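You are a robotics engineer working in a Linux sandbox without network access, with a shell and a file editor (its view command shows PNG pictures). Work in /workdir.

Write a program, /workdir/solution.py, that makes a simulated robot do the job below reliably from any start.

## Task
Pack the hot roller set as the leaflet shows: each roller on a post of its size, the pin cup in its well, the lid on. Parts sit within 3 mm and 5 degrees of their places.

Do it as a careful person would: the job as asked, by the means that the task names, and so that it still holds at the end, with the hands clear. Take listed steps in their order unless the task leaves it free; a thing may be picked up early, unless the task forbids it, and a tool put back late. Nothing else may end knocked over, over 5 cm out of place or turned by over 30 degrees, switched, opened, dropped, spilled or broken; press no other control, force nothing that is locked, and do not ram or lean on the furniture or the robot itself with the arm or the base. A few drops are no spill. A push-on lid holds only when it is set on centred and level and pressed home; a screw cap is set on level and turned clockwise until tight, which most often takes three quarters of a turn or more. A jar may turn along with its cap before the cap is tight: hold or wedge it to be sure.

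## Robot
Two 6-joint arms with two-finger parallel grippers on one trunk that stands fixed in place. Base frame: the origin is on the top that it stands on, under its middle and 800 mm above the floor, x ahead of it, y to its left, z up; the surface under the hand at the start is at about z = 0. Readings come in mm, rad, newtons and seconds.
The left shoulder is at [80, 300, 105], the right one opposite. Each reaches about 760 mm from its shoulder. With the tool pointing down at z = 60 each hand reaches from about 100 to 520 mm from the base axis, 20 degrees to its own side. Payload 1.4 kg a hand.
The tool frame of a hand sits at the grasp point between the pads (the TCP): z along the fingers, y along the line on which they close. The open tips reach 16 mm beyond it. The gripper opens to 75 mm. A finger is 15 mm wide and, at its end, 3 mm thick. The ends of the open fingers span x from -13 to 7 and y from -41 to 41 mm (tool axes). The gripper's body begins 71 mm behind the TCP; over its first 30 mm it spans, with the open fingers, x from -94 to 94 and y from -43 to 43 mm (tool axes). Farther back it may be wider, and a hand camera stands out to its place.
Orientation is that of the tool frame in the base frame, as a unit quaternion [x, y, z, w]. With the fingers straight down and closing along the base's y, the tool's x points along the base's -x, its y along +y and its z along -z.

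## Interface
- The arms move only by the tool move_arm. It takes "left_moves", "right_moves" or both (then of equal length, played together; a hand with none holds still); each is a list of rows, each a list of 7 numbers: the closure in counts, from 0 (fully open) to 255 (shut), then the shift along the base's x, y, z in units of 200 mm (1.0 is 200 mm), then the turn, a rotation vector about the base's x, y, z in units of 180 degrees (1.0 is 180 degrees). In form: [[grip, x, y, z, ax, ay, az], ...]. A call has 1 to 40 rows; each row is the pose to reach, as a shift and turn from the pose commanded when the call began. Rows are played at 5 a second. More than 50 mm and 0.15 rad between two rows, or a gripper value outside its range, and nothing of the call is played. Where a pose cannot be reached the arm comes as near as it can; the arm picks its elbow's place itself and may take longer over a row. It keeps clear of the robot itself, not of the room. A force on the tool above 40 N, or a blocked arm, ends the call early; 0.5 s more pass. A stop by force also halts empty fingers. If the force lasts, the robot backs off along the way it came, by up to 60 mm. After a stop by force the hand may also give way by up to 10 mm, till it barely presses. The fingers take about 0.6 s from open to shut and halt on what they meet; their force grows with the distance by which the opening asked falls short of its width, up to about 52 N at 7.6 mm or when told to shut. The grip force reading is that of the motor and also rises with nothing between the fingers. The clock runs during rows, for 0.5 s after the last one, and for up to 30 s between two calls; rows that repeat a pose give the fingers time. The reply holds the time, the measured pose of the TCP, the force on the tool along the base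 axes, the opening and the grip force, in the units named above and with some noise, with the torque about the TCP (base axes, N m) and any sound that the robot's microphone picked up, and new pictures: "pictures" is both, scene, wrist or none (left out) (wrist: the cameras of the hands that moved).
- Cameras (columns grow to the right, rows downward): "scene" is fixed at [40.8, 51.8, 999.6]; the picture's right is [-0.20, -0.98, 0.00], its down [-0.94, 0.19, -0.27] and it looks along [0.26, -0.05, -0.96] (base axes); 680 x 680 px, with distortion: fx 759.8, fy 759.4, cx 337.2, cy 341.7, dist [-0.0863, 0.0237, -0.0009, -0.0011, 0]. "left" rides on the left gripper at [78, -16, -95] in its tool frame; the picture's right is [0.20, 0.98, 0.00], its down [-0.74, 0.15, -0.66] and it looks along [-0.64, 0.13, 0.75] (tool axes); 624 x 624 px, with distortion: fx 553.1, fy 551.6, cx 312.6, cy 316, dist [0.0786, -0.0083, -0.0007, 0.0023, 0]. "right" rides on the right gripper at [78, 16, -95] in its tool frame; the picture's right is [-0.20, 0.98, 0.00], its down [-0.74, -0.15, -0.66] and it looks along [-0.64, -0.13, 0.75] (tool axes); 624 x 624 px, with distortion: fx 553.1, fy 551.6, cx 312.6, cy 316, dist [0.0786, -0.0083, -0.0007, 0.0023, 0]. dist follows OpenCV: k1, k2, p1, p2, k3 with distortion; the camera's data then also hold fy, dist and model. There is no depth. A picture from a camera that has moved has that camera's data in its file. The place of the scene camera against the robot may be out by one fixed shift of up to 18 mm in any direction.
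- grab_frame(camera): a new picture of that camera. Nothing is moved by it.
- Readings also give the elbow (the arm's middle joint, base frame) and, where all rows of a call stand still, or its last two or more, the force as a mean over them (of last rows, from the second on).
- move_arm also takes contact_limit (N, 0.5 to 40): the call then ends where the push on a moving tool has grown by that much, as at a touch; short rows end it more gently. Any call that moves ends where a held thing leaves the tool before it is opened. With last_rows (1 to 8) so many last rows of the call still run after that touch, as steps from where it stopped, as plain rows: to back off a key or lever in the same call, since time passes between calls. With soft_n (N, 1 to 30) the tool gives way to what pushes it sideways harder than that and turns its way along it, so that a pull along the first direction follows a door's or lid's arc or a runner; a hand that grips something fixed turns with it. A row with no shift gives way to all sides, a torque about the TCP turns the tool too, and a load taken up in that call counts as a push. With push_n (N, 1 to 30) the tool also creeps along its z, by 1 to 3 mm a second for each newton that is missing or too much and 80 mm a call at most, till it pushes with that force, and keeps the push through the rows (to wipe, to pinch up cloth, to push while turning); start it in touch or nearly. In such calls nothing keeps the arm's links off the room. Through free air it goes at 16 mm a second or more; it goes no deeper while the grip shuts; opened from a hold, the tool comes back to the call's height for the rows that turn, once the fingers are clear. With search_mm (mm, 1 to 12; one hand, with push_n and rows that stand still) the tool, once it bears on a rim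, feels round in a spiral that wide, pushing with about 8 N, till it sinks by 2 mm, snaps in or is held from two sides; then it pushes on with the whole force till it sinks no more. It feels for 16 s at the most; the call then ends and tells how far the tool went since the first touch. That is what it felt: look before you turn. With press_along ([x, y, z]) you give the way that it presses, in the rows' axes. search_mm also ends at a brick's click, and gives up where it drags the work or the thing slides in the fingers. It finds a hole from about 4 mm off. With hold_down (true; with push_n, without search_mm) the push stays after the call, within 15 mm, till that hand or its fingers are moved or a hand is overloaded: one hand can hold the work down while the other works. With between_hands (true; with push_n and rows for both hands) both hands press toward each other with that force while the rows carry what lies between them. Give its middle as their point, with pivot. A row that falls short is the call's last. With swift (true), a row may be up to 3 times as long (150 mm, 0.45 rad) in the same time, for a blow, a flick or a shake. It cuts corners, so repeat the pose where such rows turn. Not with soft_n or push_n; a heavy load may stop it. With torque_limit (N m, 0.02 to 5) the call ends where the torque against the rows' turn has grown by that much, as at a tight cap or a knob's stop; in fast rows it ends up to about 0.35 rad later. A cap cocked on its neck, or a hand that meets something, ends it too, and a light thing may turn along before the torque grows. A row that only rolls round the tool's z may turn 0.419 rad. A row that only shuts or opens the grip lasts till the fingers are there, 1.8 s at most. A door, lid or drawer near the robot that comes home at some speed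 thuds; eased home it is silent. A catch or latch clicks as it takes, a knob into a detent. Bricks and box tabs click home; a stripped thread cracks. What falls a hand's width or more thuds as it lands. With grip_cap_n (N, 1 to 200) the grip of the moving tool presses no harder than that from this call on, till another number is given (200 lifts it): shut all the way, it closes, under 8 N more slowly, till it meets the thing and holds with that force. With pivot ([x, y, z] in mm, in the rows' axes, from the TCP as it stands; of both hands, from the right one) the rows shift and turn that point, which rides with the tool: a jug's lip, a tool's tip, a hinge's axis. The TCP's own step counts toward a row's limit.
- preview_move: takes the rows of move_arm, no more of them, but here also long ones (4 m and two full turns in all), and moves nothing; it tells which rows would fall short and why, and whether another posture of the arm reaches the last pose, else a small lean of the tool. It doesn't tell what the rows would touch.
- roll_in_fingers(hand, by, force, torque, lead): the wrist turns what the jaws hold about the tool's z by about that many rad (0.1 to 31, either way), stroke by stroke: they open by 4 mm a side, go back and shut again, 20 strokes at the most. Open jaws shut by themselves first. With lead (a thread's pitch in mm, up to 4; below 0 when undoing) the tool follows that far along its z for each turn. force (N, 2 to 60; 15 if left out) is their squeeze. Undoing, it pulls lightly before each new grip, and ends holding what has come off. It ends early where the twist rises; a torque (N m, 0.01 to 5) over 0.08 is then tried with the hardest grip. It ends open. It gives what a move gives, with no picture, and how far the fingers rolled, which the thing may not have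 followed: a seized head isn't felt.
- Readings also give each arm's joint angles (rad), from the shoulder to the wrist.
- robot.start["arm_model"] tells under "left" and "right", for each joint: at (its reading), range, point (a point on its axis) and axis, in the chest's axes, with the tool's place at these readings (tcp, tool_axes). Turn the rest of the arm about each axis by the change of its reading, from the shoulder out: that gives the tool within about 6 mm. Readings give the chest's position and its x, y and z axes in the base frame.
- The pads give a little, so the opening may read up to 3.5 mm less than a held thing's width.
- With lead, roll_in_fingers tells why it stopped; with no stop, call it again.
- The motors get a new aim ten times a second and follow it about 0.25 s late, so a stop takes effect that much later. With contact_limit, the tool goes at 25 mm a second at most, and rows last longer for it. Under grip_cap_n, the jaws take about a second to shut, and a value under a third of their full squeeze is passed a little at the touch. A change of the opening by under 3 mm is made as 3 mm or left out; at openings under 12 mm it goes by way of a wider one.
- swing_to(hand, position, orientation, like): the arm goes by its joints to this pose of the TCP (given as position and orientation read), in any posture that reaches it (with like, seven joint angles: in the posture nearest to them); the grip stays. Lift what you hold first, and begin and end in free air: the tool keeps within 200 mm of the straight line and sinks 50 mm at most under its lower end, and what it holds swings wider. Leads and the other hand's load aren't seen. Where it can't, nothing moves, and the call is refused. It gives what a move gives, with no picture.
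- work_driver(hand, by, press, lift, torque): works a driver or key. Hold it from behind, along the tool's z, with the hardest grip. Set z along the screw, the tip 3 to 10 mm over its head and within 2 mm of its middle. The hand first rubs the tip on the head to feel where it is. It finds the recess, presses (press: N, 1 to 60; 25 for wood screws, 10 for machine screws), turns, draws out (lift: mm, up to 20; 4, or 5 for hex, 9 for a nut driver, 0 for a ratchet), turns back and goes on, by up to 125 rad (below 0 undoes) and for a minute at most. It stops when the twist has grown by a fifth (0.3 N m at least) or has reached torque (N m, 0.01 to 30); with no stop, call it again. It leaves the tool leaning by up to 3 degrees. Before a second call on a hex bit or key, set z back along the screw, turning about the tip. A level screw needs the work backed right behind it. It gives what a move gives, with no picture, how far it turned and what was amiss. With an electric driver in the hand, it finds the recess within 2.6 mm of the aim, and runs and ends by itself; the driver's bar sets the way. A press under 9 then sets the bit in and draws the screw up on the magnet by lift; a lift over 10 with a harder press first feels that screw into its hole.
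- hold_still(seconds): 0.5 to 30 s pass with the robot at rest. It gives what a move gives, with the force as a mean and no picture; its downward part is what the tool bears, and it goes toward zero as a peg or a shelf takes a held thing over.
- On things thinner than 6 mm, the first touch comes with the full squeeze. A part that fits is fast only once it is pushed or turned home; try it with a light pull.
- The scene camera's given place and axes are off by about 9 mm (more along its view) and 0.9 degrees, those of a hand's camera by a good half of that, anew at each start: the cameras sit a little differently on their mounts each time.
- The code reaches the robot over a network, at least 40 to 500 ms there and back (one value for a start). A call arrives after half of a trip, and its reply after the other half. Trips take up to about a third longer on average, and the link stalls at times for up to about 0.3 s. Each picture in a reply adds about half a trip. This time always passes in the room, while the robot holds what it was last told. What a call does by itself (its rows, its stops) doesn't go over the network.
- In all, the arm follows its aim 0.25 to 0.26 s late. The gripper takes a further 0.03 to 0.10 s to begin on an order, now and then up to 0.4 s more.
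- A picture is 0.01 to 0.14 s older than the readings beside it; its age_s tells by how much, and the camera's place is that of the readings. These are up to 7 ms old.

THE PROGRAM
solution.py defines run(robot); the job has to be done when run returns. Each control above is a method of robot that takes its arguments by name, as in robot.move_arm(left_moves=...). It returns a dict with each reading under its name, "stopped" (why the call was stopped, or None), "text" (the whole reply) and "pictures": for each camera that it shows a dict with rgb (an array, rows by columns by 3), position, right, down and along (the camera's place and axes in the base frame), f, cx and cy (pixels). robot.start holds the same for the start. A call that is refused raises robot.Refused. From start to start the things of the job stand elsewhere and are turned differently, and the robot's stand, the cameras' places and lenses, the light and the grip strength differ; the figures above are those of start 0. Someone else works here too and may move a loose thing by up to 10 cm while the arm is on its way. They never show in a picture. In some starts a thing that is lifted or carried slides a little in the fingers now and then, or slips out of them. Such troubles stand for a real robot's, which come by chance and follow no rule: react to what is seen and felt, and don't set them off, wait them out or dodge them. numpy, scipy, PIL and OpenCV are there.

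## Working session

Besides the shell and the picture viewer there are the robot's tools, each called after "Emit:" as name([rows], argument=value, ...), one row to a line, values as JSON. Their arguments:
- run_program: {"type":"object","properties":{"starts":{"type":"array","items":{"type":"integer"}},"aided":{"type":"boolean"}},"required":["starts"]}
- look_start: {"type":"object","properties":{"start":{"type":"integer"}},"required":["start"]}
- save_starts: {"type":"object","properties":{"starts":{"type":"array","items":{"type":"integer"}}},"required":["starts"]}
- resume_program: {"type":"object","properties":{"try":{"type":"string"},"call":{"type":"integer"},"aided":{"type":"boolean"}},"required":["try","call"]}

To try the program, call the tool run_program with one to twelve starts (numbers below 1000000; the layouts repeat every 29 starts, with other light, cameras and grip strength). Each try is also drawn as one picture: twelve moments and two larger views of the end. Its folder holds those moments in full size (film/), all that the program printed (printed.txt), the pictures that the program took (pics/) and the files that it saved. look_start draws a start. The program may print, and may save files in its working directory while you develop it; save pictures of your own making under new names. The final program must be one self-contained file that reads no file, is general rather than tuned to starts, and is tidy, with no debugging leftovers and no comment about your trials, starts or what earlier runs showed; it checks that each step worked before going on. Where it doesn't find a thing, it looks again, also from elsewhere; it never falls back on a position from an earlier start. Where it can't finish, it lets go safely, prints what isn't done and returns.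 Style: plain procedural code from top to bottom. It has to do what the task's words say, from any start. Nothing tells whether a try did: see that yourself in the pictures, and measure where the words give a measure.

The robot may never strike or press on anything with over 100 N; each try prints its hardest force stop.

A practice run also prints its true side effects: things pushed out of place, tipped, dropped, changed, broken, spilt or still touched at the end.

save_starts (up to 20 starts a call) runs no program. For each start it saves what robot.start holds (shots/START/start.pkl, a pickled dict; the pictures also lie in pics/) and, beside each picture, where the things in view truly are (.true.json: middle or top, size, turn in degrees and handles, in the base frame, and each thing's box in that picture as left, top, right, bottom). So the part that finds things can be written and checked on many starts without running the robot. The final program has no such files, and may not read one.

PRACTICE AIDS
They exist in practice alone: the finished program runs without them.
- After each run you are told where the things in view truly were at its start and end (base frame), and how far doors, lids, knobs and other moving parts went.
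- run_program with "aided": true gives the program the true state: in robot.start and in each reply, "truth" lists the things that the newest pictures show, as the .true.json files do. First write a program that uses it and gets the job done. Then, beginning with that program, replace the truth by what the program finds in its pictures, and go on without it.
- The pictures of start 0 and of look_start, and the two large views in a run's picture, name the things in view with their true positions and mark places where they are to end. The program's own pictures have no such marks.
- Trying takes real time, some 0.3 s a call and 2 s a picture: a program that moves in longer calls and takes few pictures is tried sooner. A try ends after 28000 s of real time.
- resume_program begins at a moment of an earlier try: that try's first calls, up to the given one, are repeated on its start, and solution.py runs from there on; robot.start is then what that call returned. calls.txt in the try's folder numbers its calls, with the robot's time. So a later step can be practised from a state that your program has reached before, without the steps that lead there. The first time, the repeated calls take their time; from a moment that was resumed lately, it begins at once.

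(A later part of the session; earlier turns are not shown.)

```bash
cd /workdir/dev; ls; wc -l p1.py p2.py p3.py hook.py mock.py; cat p1.py
```

```text
T.sh
base.py
c1.py
c2.py
cols.pkl
e1.py
e2.py
e3.py
f1.py
g.pkl
g1.py
g10.py
g11.py
g12.py
g13.py
g14.py
g2.py
g3.py
g4.py
g5.py
g6.py
g7.py
g8.py
g9.py
held.pkl
hook.py
kin.py
mk.sh
mock.py
mont.py
old
old1_p1.py
old1_p2.py
old1_p3.py
p1.py
p2.py
p3.py
plot.py
rp.py
scenes.pkl
self.pkl
sh.py
t1.py
t2.py
t3.py
t4.py
t5.py
t6.py
t7.py
trk.py
tu.py
u1.py
u2.py
u3.py
u4.py
u5.py
u6.py
u7.py
u8.py
views.pkl
vz.py
x1.py
x2.py
x3.py
x4.py
  641 p1.py
  571 p2.py
  359 p3.py
   80 hook.py
  101 mock.py
 1752 total
"""Pack the hot roller set: each roller on a post of its size, the pin cup in its well, the lid on.

One Kalman filter holds the errors of both arms, the places of the cameras and the poses of all
things.  Each picture corrects it through the things' edges, and each move is planned from it.
Lengths are in mm, angles in rad, poses are 4 x 4 matrices.
"""
from types import SimpleNamespace

import cv2
import numpy as np
from scipy.spatial import ConvexHull
from scipy.spatial.transform import Rotation

DEG = np.pi / 180
HANDS = ("left", "right")
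SIZES = ("large", "medium", "small")
ROLLERS = [f"{size} roller {n}" for size in SIZES for n in (1, 2, 3)]
THINGS = ["case", "mat", *ROLLERS, "cup", "lid"]

# The part of the table that the arms can work on.
TABLE_X, TABLE_Y, TABLE_MIDDLE = (-60, 450), (-540, 540), np.array([280.0, 0, 0])

# The set.  A thing's frame lies in the middle of its foot, with z up.
MAT_HALF, MAT_HEIGHT = (149.3, 394.4), 5.0
PLATE_TOP, POST_TOP, WELL_Y, WELL_TOP, LID_SEAT = 43.8, 94.0, -84.5, 55.6, 36.1
POST_X = {"large": 44.0, "medium": -4.0, "small": -46.0}
POST_Y = (85.0, 30.0, -25.0)
POST_RADIUS = {"large": 9.0, "medium": 7.0, "small": 5.0}
FLANGE_RADIUS = {"large": 18.0, "medium": 14.5, "small": 11.0}
BODY_RADIUS = {size: radius - 0.92 for size, radius in FLANGE_RADIUS.items()}
DISC_RADIUS = {"large": 9.85, "medium": 8.0, "small": 6.0}
ROLLER_HEIGHT = 62.0
CUP_HALF, CUP_HEIGHT = (33.8, 16.8), 39.7
LID_HALF, LID_HEIGHT = (121.5, 81.5), 80.0
HANDLE_HALF, HANDLE_FOOT, HANDLE_TOP = (35.0, 8.0), 92.0, 106.0
PURPLE, PINK, TEAL, SALMON, WHITE, DULL, TINTED, DARK, LIGHT = range(9)
ROLLER_COLOUR = {"large": PURPLE, "medium": PINK, "small": TEAL}

# The arms.  Per joint: friction's dead band, scatter of a move, backlash, and bending under the arm's weight.
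JOINTS = [0, 1, 3, 4, 5, 6]
UPRIGHT = np.array([0, 0, 90, 90, 90, 0]) * DEG
DEAD_BAND = np.array([0.2, 0.63, 0.5, 0.34, 0.34, 0.28]) * DEG
SCATTER = np.array([0.2, 0.25, 0.32, 0.24, 0.23, 0.18]) * DEG
BACKLASH = np.array([0.16, 0.03, 0.01, 0.03, 0.07, 0.05]) * DEG
BENDING = np.array([0, 0.0009, 0.0015, 0.003, 0, 0])
FULL_OPENING = 75.0

S = SimpleNamespace()


class Setback(Exception):
    """A step did not work out."""


# ---------------------------------------------------------------------------- poses

def unit(v):
    return v / np.maximum(np.linalg.norm(v, axis=-1, keepdims=True), 1e-9)


def pose(position=(0, 0, 0), turn=(0, 0, 0)):
    """Poses from positions and rotation vectors; either may be a batch."""
    position, turn = np.broadcast_arrays(np.asarray(position, float), np.asarray(turn, float))
    T = np.zeros(position.shape[:-1] + (4, 4))
    T[..., :3, :3] = Rotation.from_rotvec(turn.reshape(-1, 3).copy()).as_matrix().reshape(turn.shape + (3,))
    T[..., :3, 3], T[..., 3, 3] = position, 1
    return T


def about(axis, angle):
    """Turns about the x, y or z axis."""
    return pose(turn=np.multiply.outer(angle, np.eye(3)["xyz".index(axis)]))


def from_twist(twist):
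    return pose(twist[..., :3], twist[..., 3:])


def to_twist(T):
    return np.r_[T[:3, 3], Rotation.from_matrix(T[:3, :3]).as_rotvec()]


def inverse(T):
    return np.linalg.inv(T)


def carry(T, points):
    """Points moved by a pose or by each of a batch of poses."""
    return points @ np.swapaxes(T[..., :3, :3], -1, -2) + T[..., None, :3, 3]


def adjoint(T):
    R = T[:3, :3]
    return np.block([[R, np.cross(T[:3, 3], R.T).T], [np.zeros((3, 3)), R]])


def from_axes(position, axes):
    return pose(position, Rotation.from_matrix(np.array(axes, float).T).as_rotvec())


# ---------------------------------------------------------------------------- arm kinematics

def forward(arm, q):
    """Tool pose, joint axes and points on them, seen from the arm's base; q may be a batch."""
    T, axes, points = pose(np.zeros(np.shape(q)[:-1] + (3,))), [], []
    for axis, point, angle in zip(arm.axes, arm.points, np.moveaxis(q - arm.at, -1, 0)):
        axes.append(T[..., :3, :3] @ axis)
        points.append(T[..., :3, :3] @ point + T[..., :3, 3])
        T = T @ pose(point, np.multiply.outer(angle, axis)) @ pose(-point)
    return T @ arm.tool, np.array(axes), np.array(points)


def new_arm(model, chest):
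    """An arm's model, restated for the posture in which its axes lie along the base's."""
    points = np.array(model["point"], float)[JOINTS] + chest
    base = points[0] * (1, 1, 0)
    arm = SimpleNamespace(base=base, points=points - base, axes=unit(np.array(model["axis"], float)[JOINTS]),
                          at=np.array(model["at"])[JOINTS], limits=np.array(model["range"])[JOINTS],
                          tool=from_axes(model["tcp"] + chest - base, model["tool_axes"]),
                          offsets=np.zeros(6), lash=np.zeros(6), sag=np.zeros(6), q=None, aim=None,
                          width=FULL_OPENING, opening=FULL_OPENING, parked=None,
                          fingers_seen=False, calibrated=False, barred=[], tries=0)
    arm.tool, arm.axes, arm.points = forward(arm, UPRIGHT)
    arm.at = UPRIGHT
    return arm


def backward(arm, T):
    """Joint angles for a batch of tool poses, elbow up; NaN where out of reach."""
    shoulder, elbow, wrist = (complex(p[0], p[2]) for p in arm.points[1:4])
    centre = np.array([arm.points[5, 0], 0, arm.points[4, 2]])
    moved = T @ inverse(arm.tool)
    target = carry(moved, centre[None])[..., 0, :]
    yaw = np.arctan2(target[..., 1], target[..., 0])
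    M = about("z", -yaw) @ moved
    pitch = np.arctan2(M[..., 0, 2], M[..., 2, 2])
    lean = -np.arcsin(np.clip(M[..., 1, 2], -1, 1))
    roll = np.arctan2(M[..., 1, 0], M[..., 1, 1])
    upper, fore = elbow - shoulder, wrist - elbow
    reach = (np.hypot(target[..., 0], target[..., 1]) + 1j * target[..., 2] - shoulder
             - (complex(centre[0], centre[2]) - wrist) * np.exp(-1j * pitch))
    cosine = (abs(reach) ** 2 - abs(upper) ** 2 - abs(fore) ** 2) / (2 * abs(upper) * abs(fore))
    bend = np.arccos(np.clip(cosine, -1, 1)) - np.angle(upper / fore)
    lift = np.angle((upper + fore * np.exp(-1j * bend)) / reach)
    signs = np.sign([arm.axes[0, 2], 1, 1, 1, arm.axes[4, 0], arm.axes[5, 2]])
    q = UPRIGHT + signs * np.stack([yaw, lift, bend, pitch - lift - bend, lean, roll], -1)
    return np.where(np.abs(cosine)[..., None] < 1, q, np.nan)


def true_joints(arm, q):
    """Where the joints stand when they read q."""
    tool, _, p = forward(arm, q)
    weights = (((p[1] + p[2]) / 2, 0.012, 2), ((p[2] + p[3]) / 2, 0.009, 3), (p[4], 0.005, 4),
               (carry(tool, np.array([[-30, 0, -110]]))[0], 0.009, 6))
    radial = unit(p[3] * (1, 1, 0))
    torque = sum(weight * ((centre - p) @ radial) * (np.arange(6) < last) for centre, weight, last in weights)
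    return q + arm.offsets + BENDING * torque - arm.lash


# ---------------------------------------------------------------------------- the filter

def kind_of(name):
    return name.split()[0]


def slot(name):
    first = 6 * S.slots.index(name)
    return slice(first, first + 6)


def loosen(name, shift, turn, axes=np.eye(4)):
    """Add doubt to a frame's pose, along and about axes that are given in that frame."""
    root = adjoint(axes) * np.r_[np.broadcast_to(shift, 3), np.broadcast_to(turn, 3)]
    root[5] *= kind_of(name) not in SIZES
    S.cov[slot(name), slot(name)] += root @ root.T


def set_frame(name, parent, T, shift, turn):
    """Begin a frame anew at the pose T on its parent, with this much doubt."""
    S.frames[name] = SimpleNamespace(parent=parent, pose=T)
    S.cov[slot(name), :] = S.cov[:, slot(name)] = 0
    loosen(name, shift, turn)


def locate(name):
    """A frame's pose in the room, and how its twist depends on the filter's errors."""
    if name is None:
        return np.eye(4), np.zeros((6, len(S.cov)))
    frame = S.frames[name]
    T, slope = locate(frame.parent)
    if name in HANDS:
        arm = S.arms[name]
        tool, axes, points = forward(arm, true_joints(arm, arm.q))
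        slope[:, slot(name + " joints")] += adjoint(T) @ np.hstack([np.cross(points, axes), axes]).T
        T = T @ tool
    T = T @ frame.pose
    slope[:, slot(name)] += adjoint(T)
    return T, slope


def where(name):
    return locate(name)[0]


def relation(camera, name):
    """A frame's pose as a camera should see it, and its slope in the frame's own axes."""
    (C, camera_slope), (T, slope) = locate(camera), locate(name)
    return inverse(C) @ T, adjoint(inverse(T)) @ (slope - camera_slope)


def correct(camera, name, match):
    """Take a fitted pose into the filter."""
    applied = np.zeros(len(S.cov))
    for _ in range(3):
        expected, slope = relation(camera, name)
        gain = S.cov @ slope.T @ np.linalg.inv(np.eye(6) + match.weight @ slope @ S.cov @ slope.T)
        gap = to_twist(inverse(match.pose) @ expected) - slope @ applied
        step = gain @ (match.pull - match.weight @ gap) - applied
        applied += step
        for key, frame in S.frames.items():
            frame.pose = frame.pose @ from_twist(step[slot(key)])
        for hand, arm in S.arms.items():
            arm.offsets = arm.offsets + step[slot(hand + " joints")]
    S.cov -= gain @ match.weight @ slope @ S.cov
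    S.cov = (S.cov + S.cov.T) / 2


def take_readings(reply):
    for hand, arm in S.arms.items():
        q = np.array(reply[hand + "_joint angles"])[JOINTS]
        change = np.zeros(6) if arm.q is None else q - arm.q
        arm.lash = np.clip(arm.lash + change, -BACKLASH, BACKLASH)
        arm.q, arm.width = q, reply[hand + "_gripper_width"]
        arm.aim = q + arm.sag if arm.aim is None else arm.aim
        if np.abs(change).max() > 0.0015:
            drift = DEG * np.sqrt(0.02 ** 2 + 0.08 ** 2 * np.linalg.norm(change))
            loosen(hand + " joints", drift, drift)


def picture_pose(picture):
    return from_axes(picture["position"], [picture["right"], picture["down"], picture["along"]])


def doubt_arm(hand, share):
    loosen(hand + " base", share * np.array([12, 6, 5]), share * DEG)
    loosen(hand + " joints", share * 0.8 * DEG, share * np.array([3.2, 2.2, 2.2]) * DEG)


def begin(robot):
    """Set the filter up from the first readings."""
    start = robot.start
    S.robot, S.frames, S.origins, S.rng = robot, {}, {}, np.random.default_rng(0)
    S.focus = TABLE_MIDDLE
    S.slots = [hand + part for hand in HANDS for part in ("", " base", " joints", " camera")]
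    S.slots += ["scene camera", *THINGS]
    S.cov = np.zeros((6 * len(S.slots),) * 2)
    chest = np.array(start["chest position"], float)
    S.arms = {hand: new_arm(start["arm_model"][hand], chest) for hand in HANDS}
    take_readings(start)
    for hand, arm in S.arms.items():
        mount = inverse(pose(arm.base) @ forward(arm, arm.q)[0]) @ picture_pose(start["pictures"][hand])
        set_frame(hand + " base", None, pose(arm.base), 0, 0)
        set_frame(hand, hand + " base", np.eye(4), 3, 0.7 * DEG)
        set_frame(hand + " camera", hand, mount, (3.5, 3.5, 7), 0.4 * DEG)
        doubt_arm(hand, 1.0)
    set_frame("scene camera", None, picture_pose(start["pictures"]["scene"]), (9, 9, 14), 0.8 * DEG)


# ---------------------------------------------------------------------------- shapes

def line(a, b, count, stripe=0):
    """Edge samples: point, direction, and whether it is a bright stripe rather than a step."""
    a, b = np.array(a, float), np.array(b, float)
    along = (np.arange(count)[:, None] + 0.5) / count
    return np.c_[a + (b - a) * along, np.tile([*unit(b - a), stripe], (count, 1))]


def ring(x, y, z, radius, count):
    a = (np.arange(count) + 0.5) * 2 * np.pi / count
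    return np.c_[x + radius * np.cos(a), y + radius * np.sin(a), z + 0 * a, -np.sin(a), np.cos(a), 0 * a, 0 * a]


def flanks(x, y, low, high, eye, count):
    """The two outlines of an upright cone between the (height, radius) pairs low and high."""
    (z0, r0), (z1, r1) = low, high
    towards = complex(eye[0] - x, eye[1] - y)
    cosine = (r0 + (r1 - r0) * (eye[2] - z0) / (z1 - z0)) / max(abs(towards), 1e-6)
    if abs(cosine) >= 1:
        return []
    angles = np.angle(towards) + np.arccos(cosine) * np.array([1, -1])
    return [line((x + r0 * c, y + r0 * s, z0), (x + r1 * c, y + r1 * s, z1), count)
            for c, s in zip(np.cos(angles), np.sin(angles))]


def box_edges(centre, half, spacing, rounding=0.0, eye=None, faces=(1, -1, 0)):
    """Edges round the top (1), round the foot (-1) and at the corners (0); rounded ones only as outlines."""
    X, Y, Z = np.eye(3)
    pairs = [(side, up * Z) for up in faces if up for side in (X, -X, Y, -Y)]
    pairs += [(a, b) for a in (X, -X) for b in (Y, -Y) if 0 in faces]
    edges = []
    for first, second in pairs:
        middle = centre + (first + second) * (np.array(half) - rounding)
        along = np.cross(first, second) * (np.array(half) - rounding - 1)
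        if rounding:
            a, b = (eye - middle) @ first - rounding, (eye - middle) @ second - rounding
            if a * b >= 0:
                continue
            middle = middle + rounding * unit(abs(b) * first + abs(a) * second)
        edges.append(line(middle - along, middle + along, int(2 * np.linalg.norm(along) / spacing) + 1))
    return edges


def rim(y, z, half, spacing):
    return box_edges((0, y, z), (*half, 0), spacing, faces=(1,))


def outline(name, eye):
    """Samples of the edges that a thing, or a hand's fingers, can show to an eye."""
    kind = kind_of(name)
    if kind in SIZES:
        flange, body = FLANGE_RADIUS[kind], BODY_RADIUS[kind]
        edges = [ring(0, 0, z, radius, 22) for z, radius in (
            (62.1, DISC_RADIUS[kind]), (62, flange - 1.15), (61.1, flange), (58, flange), (6.35, body),
            (4.15, flange), (0.2, flange))]
        edges += flanks(0, 0, (7, body), (56, body), eye, 16)
    elif kind == "case":
        edges = box_edges((0, 0, 19.5), (85, 125, 16.6), 9, 8.3, eye)
        edges += box_edges((0, 0, 39.6), (78.35, 118.4, 4.2), 6, 1.0, eye, faces=(1,))
        edges += rim(0, 35.5, (78.35, 118.4), 6)
        edges += rim(WELL_Y, WELL_TOP, (37.8, 22.3), 5) + rim(WELL_Y, WELL_TOP, (34.8, 19.3), 5)
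        for size, x in POST_X.items():
            r = POST_RADIUS[size] - 0.05
            for y in POST_Y:
                edges += [ring(x, y, POST_TOP, r - 2.5, 12), ring(x, y, PLATE_TOP, r, 8)]
                edges += flanks(x, y, (46, r), (88, r), eye, 7) + flanks(x, y, (89, r), (94, r - 2.5), eye, 2)
    elif kind == "mat":
< truncated lines 409-437 >
...for z in heights], normal, colour)
            for n, normal in enumerate(((1, 0, 0), (-1, 0, 0), (0, 1, 0), (0, -1, 0)))]


def skin(kind):
    """Samples of the colours on and around a thing."""
    up = (0, 0, 1)
    if kind in SIZES:
        colour, flange, disc = ROLLER_COLOUR[kind], FLANGE_RADIUS[kind], DISC_RADIUS[kind]
        around = ring(0, 0, 0, 1, 10)[:, :3]
        parts = [patch([ring(0, 0, 62, disc / 2, 6)], up, colour),
                 patch([ring(0, 0, 62, (disc + flange) / 2, 8)], up, WHITE),
                 patch([ring(0, 0, 0, disc / 2, 6)], (0, 0, -1), DARK),
                 patch([ring(0, 0, 0, (disc + flange) / 2, 8)], (0, 0, -1), WHITE)]
        parts += [patch([around * BODY_RADIUS[kind] + (0, 0, z)], around, colour) for z in (11, 24, 38, 51)]
        parts += [patch([around * flange + (0, 0, z)], around, WHITE) for z in (2, 60)]
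    elif kind == "case":
        parts = [patch(rim(0, PLATE_TOP, (68, 108), 28), up, WHITE), patch(rim(0, 0, (112, 140), 50), up, DULL),
                 *walls((85, 125), [20], 28, SALMON)]
    elif kind == "cup":
        parts = [patch(rim(0, CUP_HEIGHT, (30, 13.5), 9), up, PURPLE), *walls(CUP_HALF, [10, 30], 14, PURPLE)]
    elif kind == "lid":
        parts = [patch(rim(0, HANDLE_TOP, (31, 4), 6), up, SALMON), *walls(HANDLE_HALF, [99], 14, SALMON),
                 patch(rim(0, LID_HEIGHT, (110, 70), 40), up, TINTED)]
    elif kind in HANDS:
        w = S.arms[kind].width / 2
        parts = [patch([(7.7, side * (w + y), z) for side in (1, -1) for z in (8, 0, -8, -16)], (1, 0, -1), colour)
                 for y, colour in ((1.5, DARK), (10, LIGHT))]
        parts += [patch([(-5 - z, side * (w - y), 13 - 1.15 * z) for side in (1, -1) for z in (3, 9, 15, 21)],
                        (1, 0, -1), colour) for y, colour in ((-2, DARK), (3, LIGHT))]
    else:
        parts = [np.zeros((0, 7))]
    return np.vstack(parts)


def hull(points):
    """A convex solid as 18 planes (n, d): inside, n . p + d < 0 for all of them."""
    planes = np.unique(ConvexHull(np.vstack(points)[:, :3]).equations.round(5) + 0.0, axis=0)
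    return np.resize(planes, (18, 4))


def block(half, low, high, y=0):
    return hull([(a * half[0], y + b * half[1], z) for a in (1, -1) for b in (1, -1) for z in (low, high)])


def column(radius, low, high, x=0, y=0):
    return hull([ring(x, y, low, radius, 16), ring(x, y, high, radius, 16)])


def solids(kind):
    """The opaque parts of a thing."""
    if kind in SIZES:
        flange = FLANGE_RADIUS[kind]
        return [column(BODY_RADIUS[kind], 0, 61), column(flange, 58, 61), column(flange - 1.15, 58, 62),
                column(flange, 0.2, 4.1)]
    if kind == "case":
        posts = [column(POST_RADIUS[size] - cut, 40, top, x, y) for size, x in POST_X.items() for y in POST_Y
                 for cut, top in ((0, 89), (2.5, POST_TOP))]
        return [block((82.5, 122.5), 5, 33.5), block((78, 118), 0, PLATE_TOP - 0.3),
                block((37.8, 22.3), 40, WELL_TOP, WELL_Y), *posts]
    if kind == "cup":
        return [block(CUP_HALF, 0, CUP_HEIGHT)]
    if kind == "lid":
        return [block(np.subtract(LID_HALF, 0.6), 0, LID_HEIGHT), block((30, 5), LID_HEIGHT, HANDLE_TOP - 1),
                block(np.subtract(HANDLE_HALF, 0.4), HANDLE_FOOT + 0.4, HANDLE_TOP - 0.4)]
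    return [block(MAT_HALF, -MAT_HEIGHT, -1.5)]


def finger_corners(width):
    """Cross-sections of both fingers from the tip to the gripper's body, in the tool frame."""
    sections = ((13.1, -5, 7.7, 2.2), (-13.6, -28, 7.7, 6.7), (-64, -72, 8.3, 27.5))
    return np.array([[[(x, side * (width / 2 + y), z) for x in (far, near) for y in (0, thick)]
                      for z, far, near, thick in sections] for side in (1, -1)])


def placed(planes, T):
    return np.array(planes) @ inverse(T)


def rod(a, b, radius):
    axis = unit(b - a)
    tilt = unit(np.cross((0, 0, 1), axis)) * np.arccos(axis[2])
    return placed([column(radius, -radius, np.linalg.norm(b - a) + radius)], pose(a, tilt))


def arm_solids(hand):
    arm, tool = S.arms[hand], where(hand)
    fingers = [hull(finger[n:n + 2]) for finger in finger_corners(arm.width) for n in (0, 1)]
    joints = carry(where(hand + " base"), forward(arm, true_joints(arm, arm.q))[2])
    return np.concatenate([placed(fingers + [GRIPPER_BODY], tool),
                           *(rod(a, b, 38) for a, b in zip(joints[1:4], joints[2:5]))])


SOLIDS = {kind_of(name): np.array(solids(kind_of(name))) for name in THINGS}
GRIPPER_BODY = placed([block((40, 55), -190, -64)], pose((-44, 0, 0)))[0]


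# ---------------------------------------------------------------------------- pictures

def ramp(value, low, high):
    return np.clip((value - low) / (high - low), 0, 1)


def colour_maps(rgb):
    """How well each pixel suits each colour; hues are judged round a slightly blue grey."""
    smooth = cv2.GaussianBlur(rgb.astype(np.float32), (0, 0), 0.7)
    red, green, blue = np.moveaxis(np.log(smooth + 12), 2, 0)
    chroma = (red - green - 0.01) + 1j * (blue - green - 0.06)
    strength = np.abs(chroma)
    hues = [ramp(strength, 0.05, 0.15) * ramp(np.abs(np.angle(chroma * np.exp(-1j * hue * DEG))) / DEG, wide + 12, wide)
            for hue, wide in ((62, 20), (22, 13), (185, 28), (-13, 15))]
    white = ramp(smooth.min(2), 95, 165) * ramp(strength, 0.26, 0.16)
    tinted = ramp(0.83 * chroma.real + 0.55 * chroma.imag, 0.04, 0.1)
    dark = ramp(smooth.max(2), 100, 55)
    return np.dstack([*hues, white, 1 - white, tinted, dark, 1 - dark]).astype(np.float32)


def edge_directions(image):
    """Per pixel: the doubled angle of the edge through it, as a vector no longer than one."""
    gx, gy = (cv2.Sobel(image, cv2.CV_32F, n, 1 - n, scale=1 / 8) for n in (1, 0))
    xx, xy, yy = (cv2.GaussianBlur(v.sum(2), (0, 0), 1.2) for v in (gx * gx, gx * gy, gy * gy))
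    return np.dstack([xx - yy, 2 * xy]) / (np.hypot(xx - yy, 2 * xy) + 0.012 ** 2)[..., None]


def new_view(camera, picture):
    image = cv2.GaussianBlur(np.sqrt(picture["rgb"].astype(np.float32) / 255 + 0.02), (0, 0), 0.8)
    return SimpleNamespace(camera=camera + " camera", image=image, size=np.array(image.shape[1::-1]),
                           colours=colour_maps(picture["rgb"]), directions=edge_directions(image),
                           focal=(float(picture["f"]), float(picture.get("fy", picture["f"]))),
                           centre=(float(picture["cx"]), float(picture["cy"])),
                           distortion=[float(k) for k in picture.get("dist", [0] * 4)[:4]])


def project(view, points):
    """Pixels of points given in the camera's frame."""
    k1, k2, p1, p2 = view.distortion
    depth = np.maximum(points[..., 2], 1)
    x, y = np.clip(points[..., 0] / depth, -1, 1), np.clip(points[..., 1] / depth, -1, 1)
    r2 = x * x + y * y
    scale = 1 + (k1 + k2 * r2) * r2 + 2 * (p1 * y + p2 * x)
    return np.stack([(x * scale + p2 * r2) * view.focal[0] + view.centre[0],
                     (y * scale + p1 * r2) * view.focal[1] + view.centre[1]], -1)


def sample(maps, pixels, channel):
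    """Values of a stack of maps at pixels, zero outside the picture."""
    u, v = (pixels[..., n].round().astype(int) for n in (0, 1))
    inside = (u >= 0) & (u < maps.shape[1]) & (v >= 0) & (v < maps.shape[0])
    return maps[v * inside, u * inside, channel] * inside


def hidden(points, planes, grown):
    """Which points a camera at the origin cannot see for the solids, grown by so much."""
    slope = np.einsum("spk,nk->nsp", planes[..., :3], points, optimize=True)
    crossing = (grown - planes[..., 3]) / np.where(slope == 0, 1e-9, slope)
    enters = np.where(slope < 0, crossing, -np.inf).max(2)
    leaves = np.where(slope >= 0, crossing, np.inf).min(2)
    return ((enters < leaves) & (enters < 1) & (leaves > 0)).any(1)


def blockers(view, name):
    """The solids of the arms and of all other things, in the camera's frame."""
    parts = [arm_solids(hand) for hand in HANDS if hand != name]
    parts += [placed(SOLIDS[kind_of(other)], where(other)) for other in THINGS if other in S.frames and other != name]
    return np.concatenate(parts) @ where(view.camera)


def in_sight(view, name, seen, samples, others, border=-4):
    """Those samples of a thing at the pose `seen` that are inside the picture and not hidden."""
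    points = carry(seen, samples[:, :3])
    pixels = project(view, points)
    keep = (points[:, 2] > 20) & ((pixels > -border) & (pixels < view.size + border)).all(1)
    samples, points = samples[keep], points[keep]
    keep = ~hidden(points, others, 0.3)
    if name in THINGS:
        keep &= ~hidden(points, placed(SOLIDS[kind_of(name)], seen), -0.15)
    return samples[keep]


def edges_in_sight(view, name, seen, others, border=-4):
    """Visible edge samples, their pixels and normals there, and the pixels' slope by the thing's twist."""
    edges = in_sight(view, name, seen, outline(name, inverse(seen)[:3, 3]), others, border)
    pixels = project(view, carry(seen, edges[:, :3]))
    tangents = project(view, carry(seen, edges[:, :3] + 0.1 * edges[:, 3:6])) - pixels
    normals = unit(tangents[:, ::-1] * (1, -1))
    steps = np.repeat([0.05, 0.0005], 3)
    moved = project(view, carry(seen @ from_twist(np.diag(steps)), edges[:, :3])) - pixels
    return edges, pixels, normals, (moved * normals).sum(2).T / steps


def colour_match(view, poses, samples, maps):
    """For each pose, how well the colours suit the samples that face the camera."""
    poses, samples = poses.astype(np.float32), samples.astype(np.float32)
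    points = carry(poses, samples[:, :3])
    normals = samples[:, 3:6] @ np.swapaxes(poses[:, :3, :3], 1, 2)
    facing = np.clip(-(normals * unit(points)).sum(2) - 0.15, 0, 0.5)
    return (facing * sample(maps, project(view, points), samples[:, 6].astype(int))).sum(1) / (facing.sum(1) + 1e-6)


def lock_on(view, name, expected, spread, others):
    """Search by ever finer random draws, where a thing may be too far off for its edges to be followed."""
    edges, _, normals, slopes = edges_in_sight(view, name, expected, others, 50)
    blur = np.sqrt(((slopes @ spread) * slopes).sum(1).mean()) / 3 if len(edges) > 20 else 0
    if blur < 0.8:
        return expected
    lines_unique = 3 * blur * np.median(carry(expected, edges[:, :3])[:, 2]) / view.focal[0] < 10
    chosen = S.rng.permutation(np.flatnonzero((edges[:, 6] == 0) | lines_unique))[:260]
    points, (nx, ny) = edges[chosen, :3].astype(np.float32), normals[chosen].T
    colours = in_sight(view, name, expected, skin(kind_of(name)), others, 50)
    values, vectors = np.linalg.eigh(spread)
    root = vectors * np.sqrt(np.maximum(values, 0))
    draws = 1.2 * S.rng.normal(size=(int(np.clip(400 * blur, 600, 5000)), 6))
    for stage, keep in enumerate((60, 40, 24, 12, 6, 1)):
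        sigma = max(min(blur, 14) * 0.68 ** stage, 1.2)
        poses = expected @ from_twist(draws @ root.T)
        pixels = project(view, carry(poses.astype(np.float32), points))
        directions = cv2.GaussianBlur(view.directions, (0, 0), sigma)
        score = (sample(directions, pixels, 0) * (nx * nx - ny * ny) + sample(directions, pixels, 1) * 2 * nx * ny)
        score = score.mean(1) - 0.002 * (draws ** 2).sum(1)
        if len(colours):
            score += 0.5 * colour_match(view, poses, colours, view.colours)
        best = draws[np.argsort(-score)[:keep]]
        children = np.repeat(best, 720 // keep, 0)
        draws = np.vstack([best, children + 0.4 * 0.62 ** stage * S.rng.normal(size=children.shape)])
    return expected @ from_twist(root @ best[0])


def edge_candidates(view, pixels, normals, stripes, span):
    """Offsets and merits of the four strongest edges across each sample."""
    across = np.arange(-span - 3, span + 4)[:, None] * normals[:, None]
    profile = 0
    for along in (-1.5, 0, 1.5):
        at = (pixels[:, None] + across + along * normals[:, None, ::-1] * (1, -1)).astype(np.float32)
        profile = profile + cv2.remap(view.image, at, None, cv2.INTER_LINEAR, borderMode=cv2.BORDER_REPLICATE) / 3
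    step = np.linalg.norm(profile[:, 4:-2] - profile[:, 2:-4], axis=2) / 2
    grey = profile.sum(2) / 1.73
    stripe = grey[:, 3:-3] / 2 - np.maximum(grey[:, :-6], grey[:, 6:]) / 4 - (grey[:, :-6] + grey[:, 6:]) / 8
    strength = np.where(stripes[:, None] > 0, np.maximum(stripe, 0), step)
    before, here, after = strength[:, :-2], strength[:, 1:-1], strength[:, 2:]
    peaks = np.where((here > before) & (here >= after), here, 0)
    fraction = np.clip((before - after) / 2 / np.minimum(before - 2 * here + after, -1e-9), -0.5, 0.5)
    order = np.argsort(-peaks, 1)[:, :4]
    peaks = np.take_along_axis(peaks, order, 1)
    return order - span + 1 + np.take_along_axis(fraction, order, 1), peaks ** 2 / (peaks ** 2 + 0.008 ** 2)


def fit(view, name):
    """Fit a thing's edges to a picture.  Gives None where too little of it is in sight."""
    expected, slope = relation(view.camera, name)
    spread = slope @ S.cov @ slope.T
    others = blockers(view, name)
    seen = lock_on(view, name, expected, spread, others)
    for span in (9, 6, 4, 3):
        edges, pixels, normals, slopes = edges_in_sight(view, name, seen, others)
        if len(edges) < 25:
            return None
        offsets, merits = edge_candidates(view, pixels, normals, edges[:, 6], span)
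        swelling = ((pixels - pixels.mean(0)) * normals).sum(1) / np.linalg.norm(pixels.std(0))
        prior, twist, swell = to_twist(inverse(seen) @ expected), np.zeros(6), 0
        for sigma in np.geomspace(span / 2.5, max(0.6, span / 6), 7):
            shares = merits * np.exp(-0.5 * ((offsets - (slopes @ twist + swell * swelling)[:, None]) / sigma) ** 2)
            shares /= shares.sum(1, keepdims=True) + 0.15
            terms = np.c_[slopes, swelling, (shares * offsets).sum(1) / (shares.sum(1) + 1e-9)]
            sums = terms.T @ (terms * shares.sum(1, keepdims=True)) * min(1, 40 / (shares.sum() + 1e-9)) / sigma ** 2
            # Blur makes a thing look a little larger or smaller; that must not be taken for distance.
            blame = sums[6] / (sums[6, 6] + 1 / 0.4 ** 2)
            sums -= np.outer(sums[6], blame)
            weight, pull = sums[:6, :6], sums[:6, 7]
            twist = prior + spread @ np.linalg.solve(np.eye(6) + weight @ spread, pull - weight @ prior)
            swell = blame[7] - blame[:6] @ twist
        seen = seen @ from_twist(twist)
    colours = in_sight(view, name, seen, skin(kind_of(name)), others)
    colour = colour_match(view, seen[None], colours, view.colours)[0] if len(colours) > 3 else None
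    borne, asked = normals.T @ (normals * shares.sum(1, keepdims=True)), normals.T @ normals
    weakest = np.linalg.eigvals(np.linalg.solve(asked + 2 * np.eye(2), borne + np.eye(2))).real.min()
    return SimpleNamespace(pose=seen, weight=weight, pull=pull - weight @ twist, count=len(edges),
                           support=shares.sum(1).mean(), weakest=weakest, colour=colour)
```

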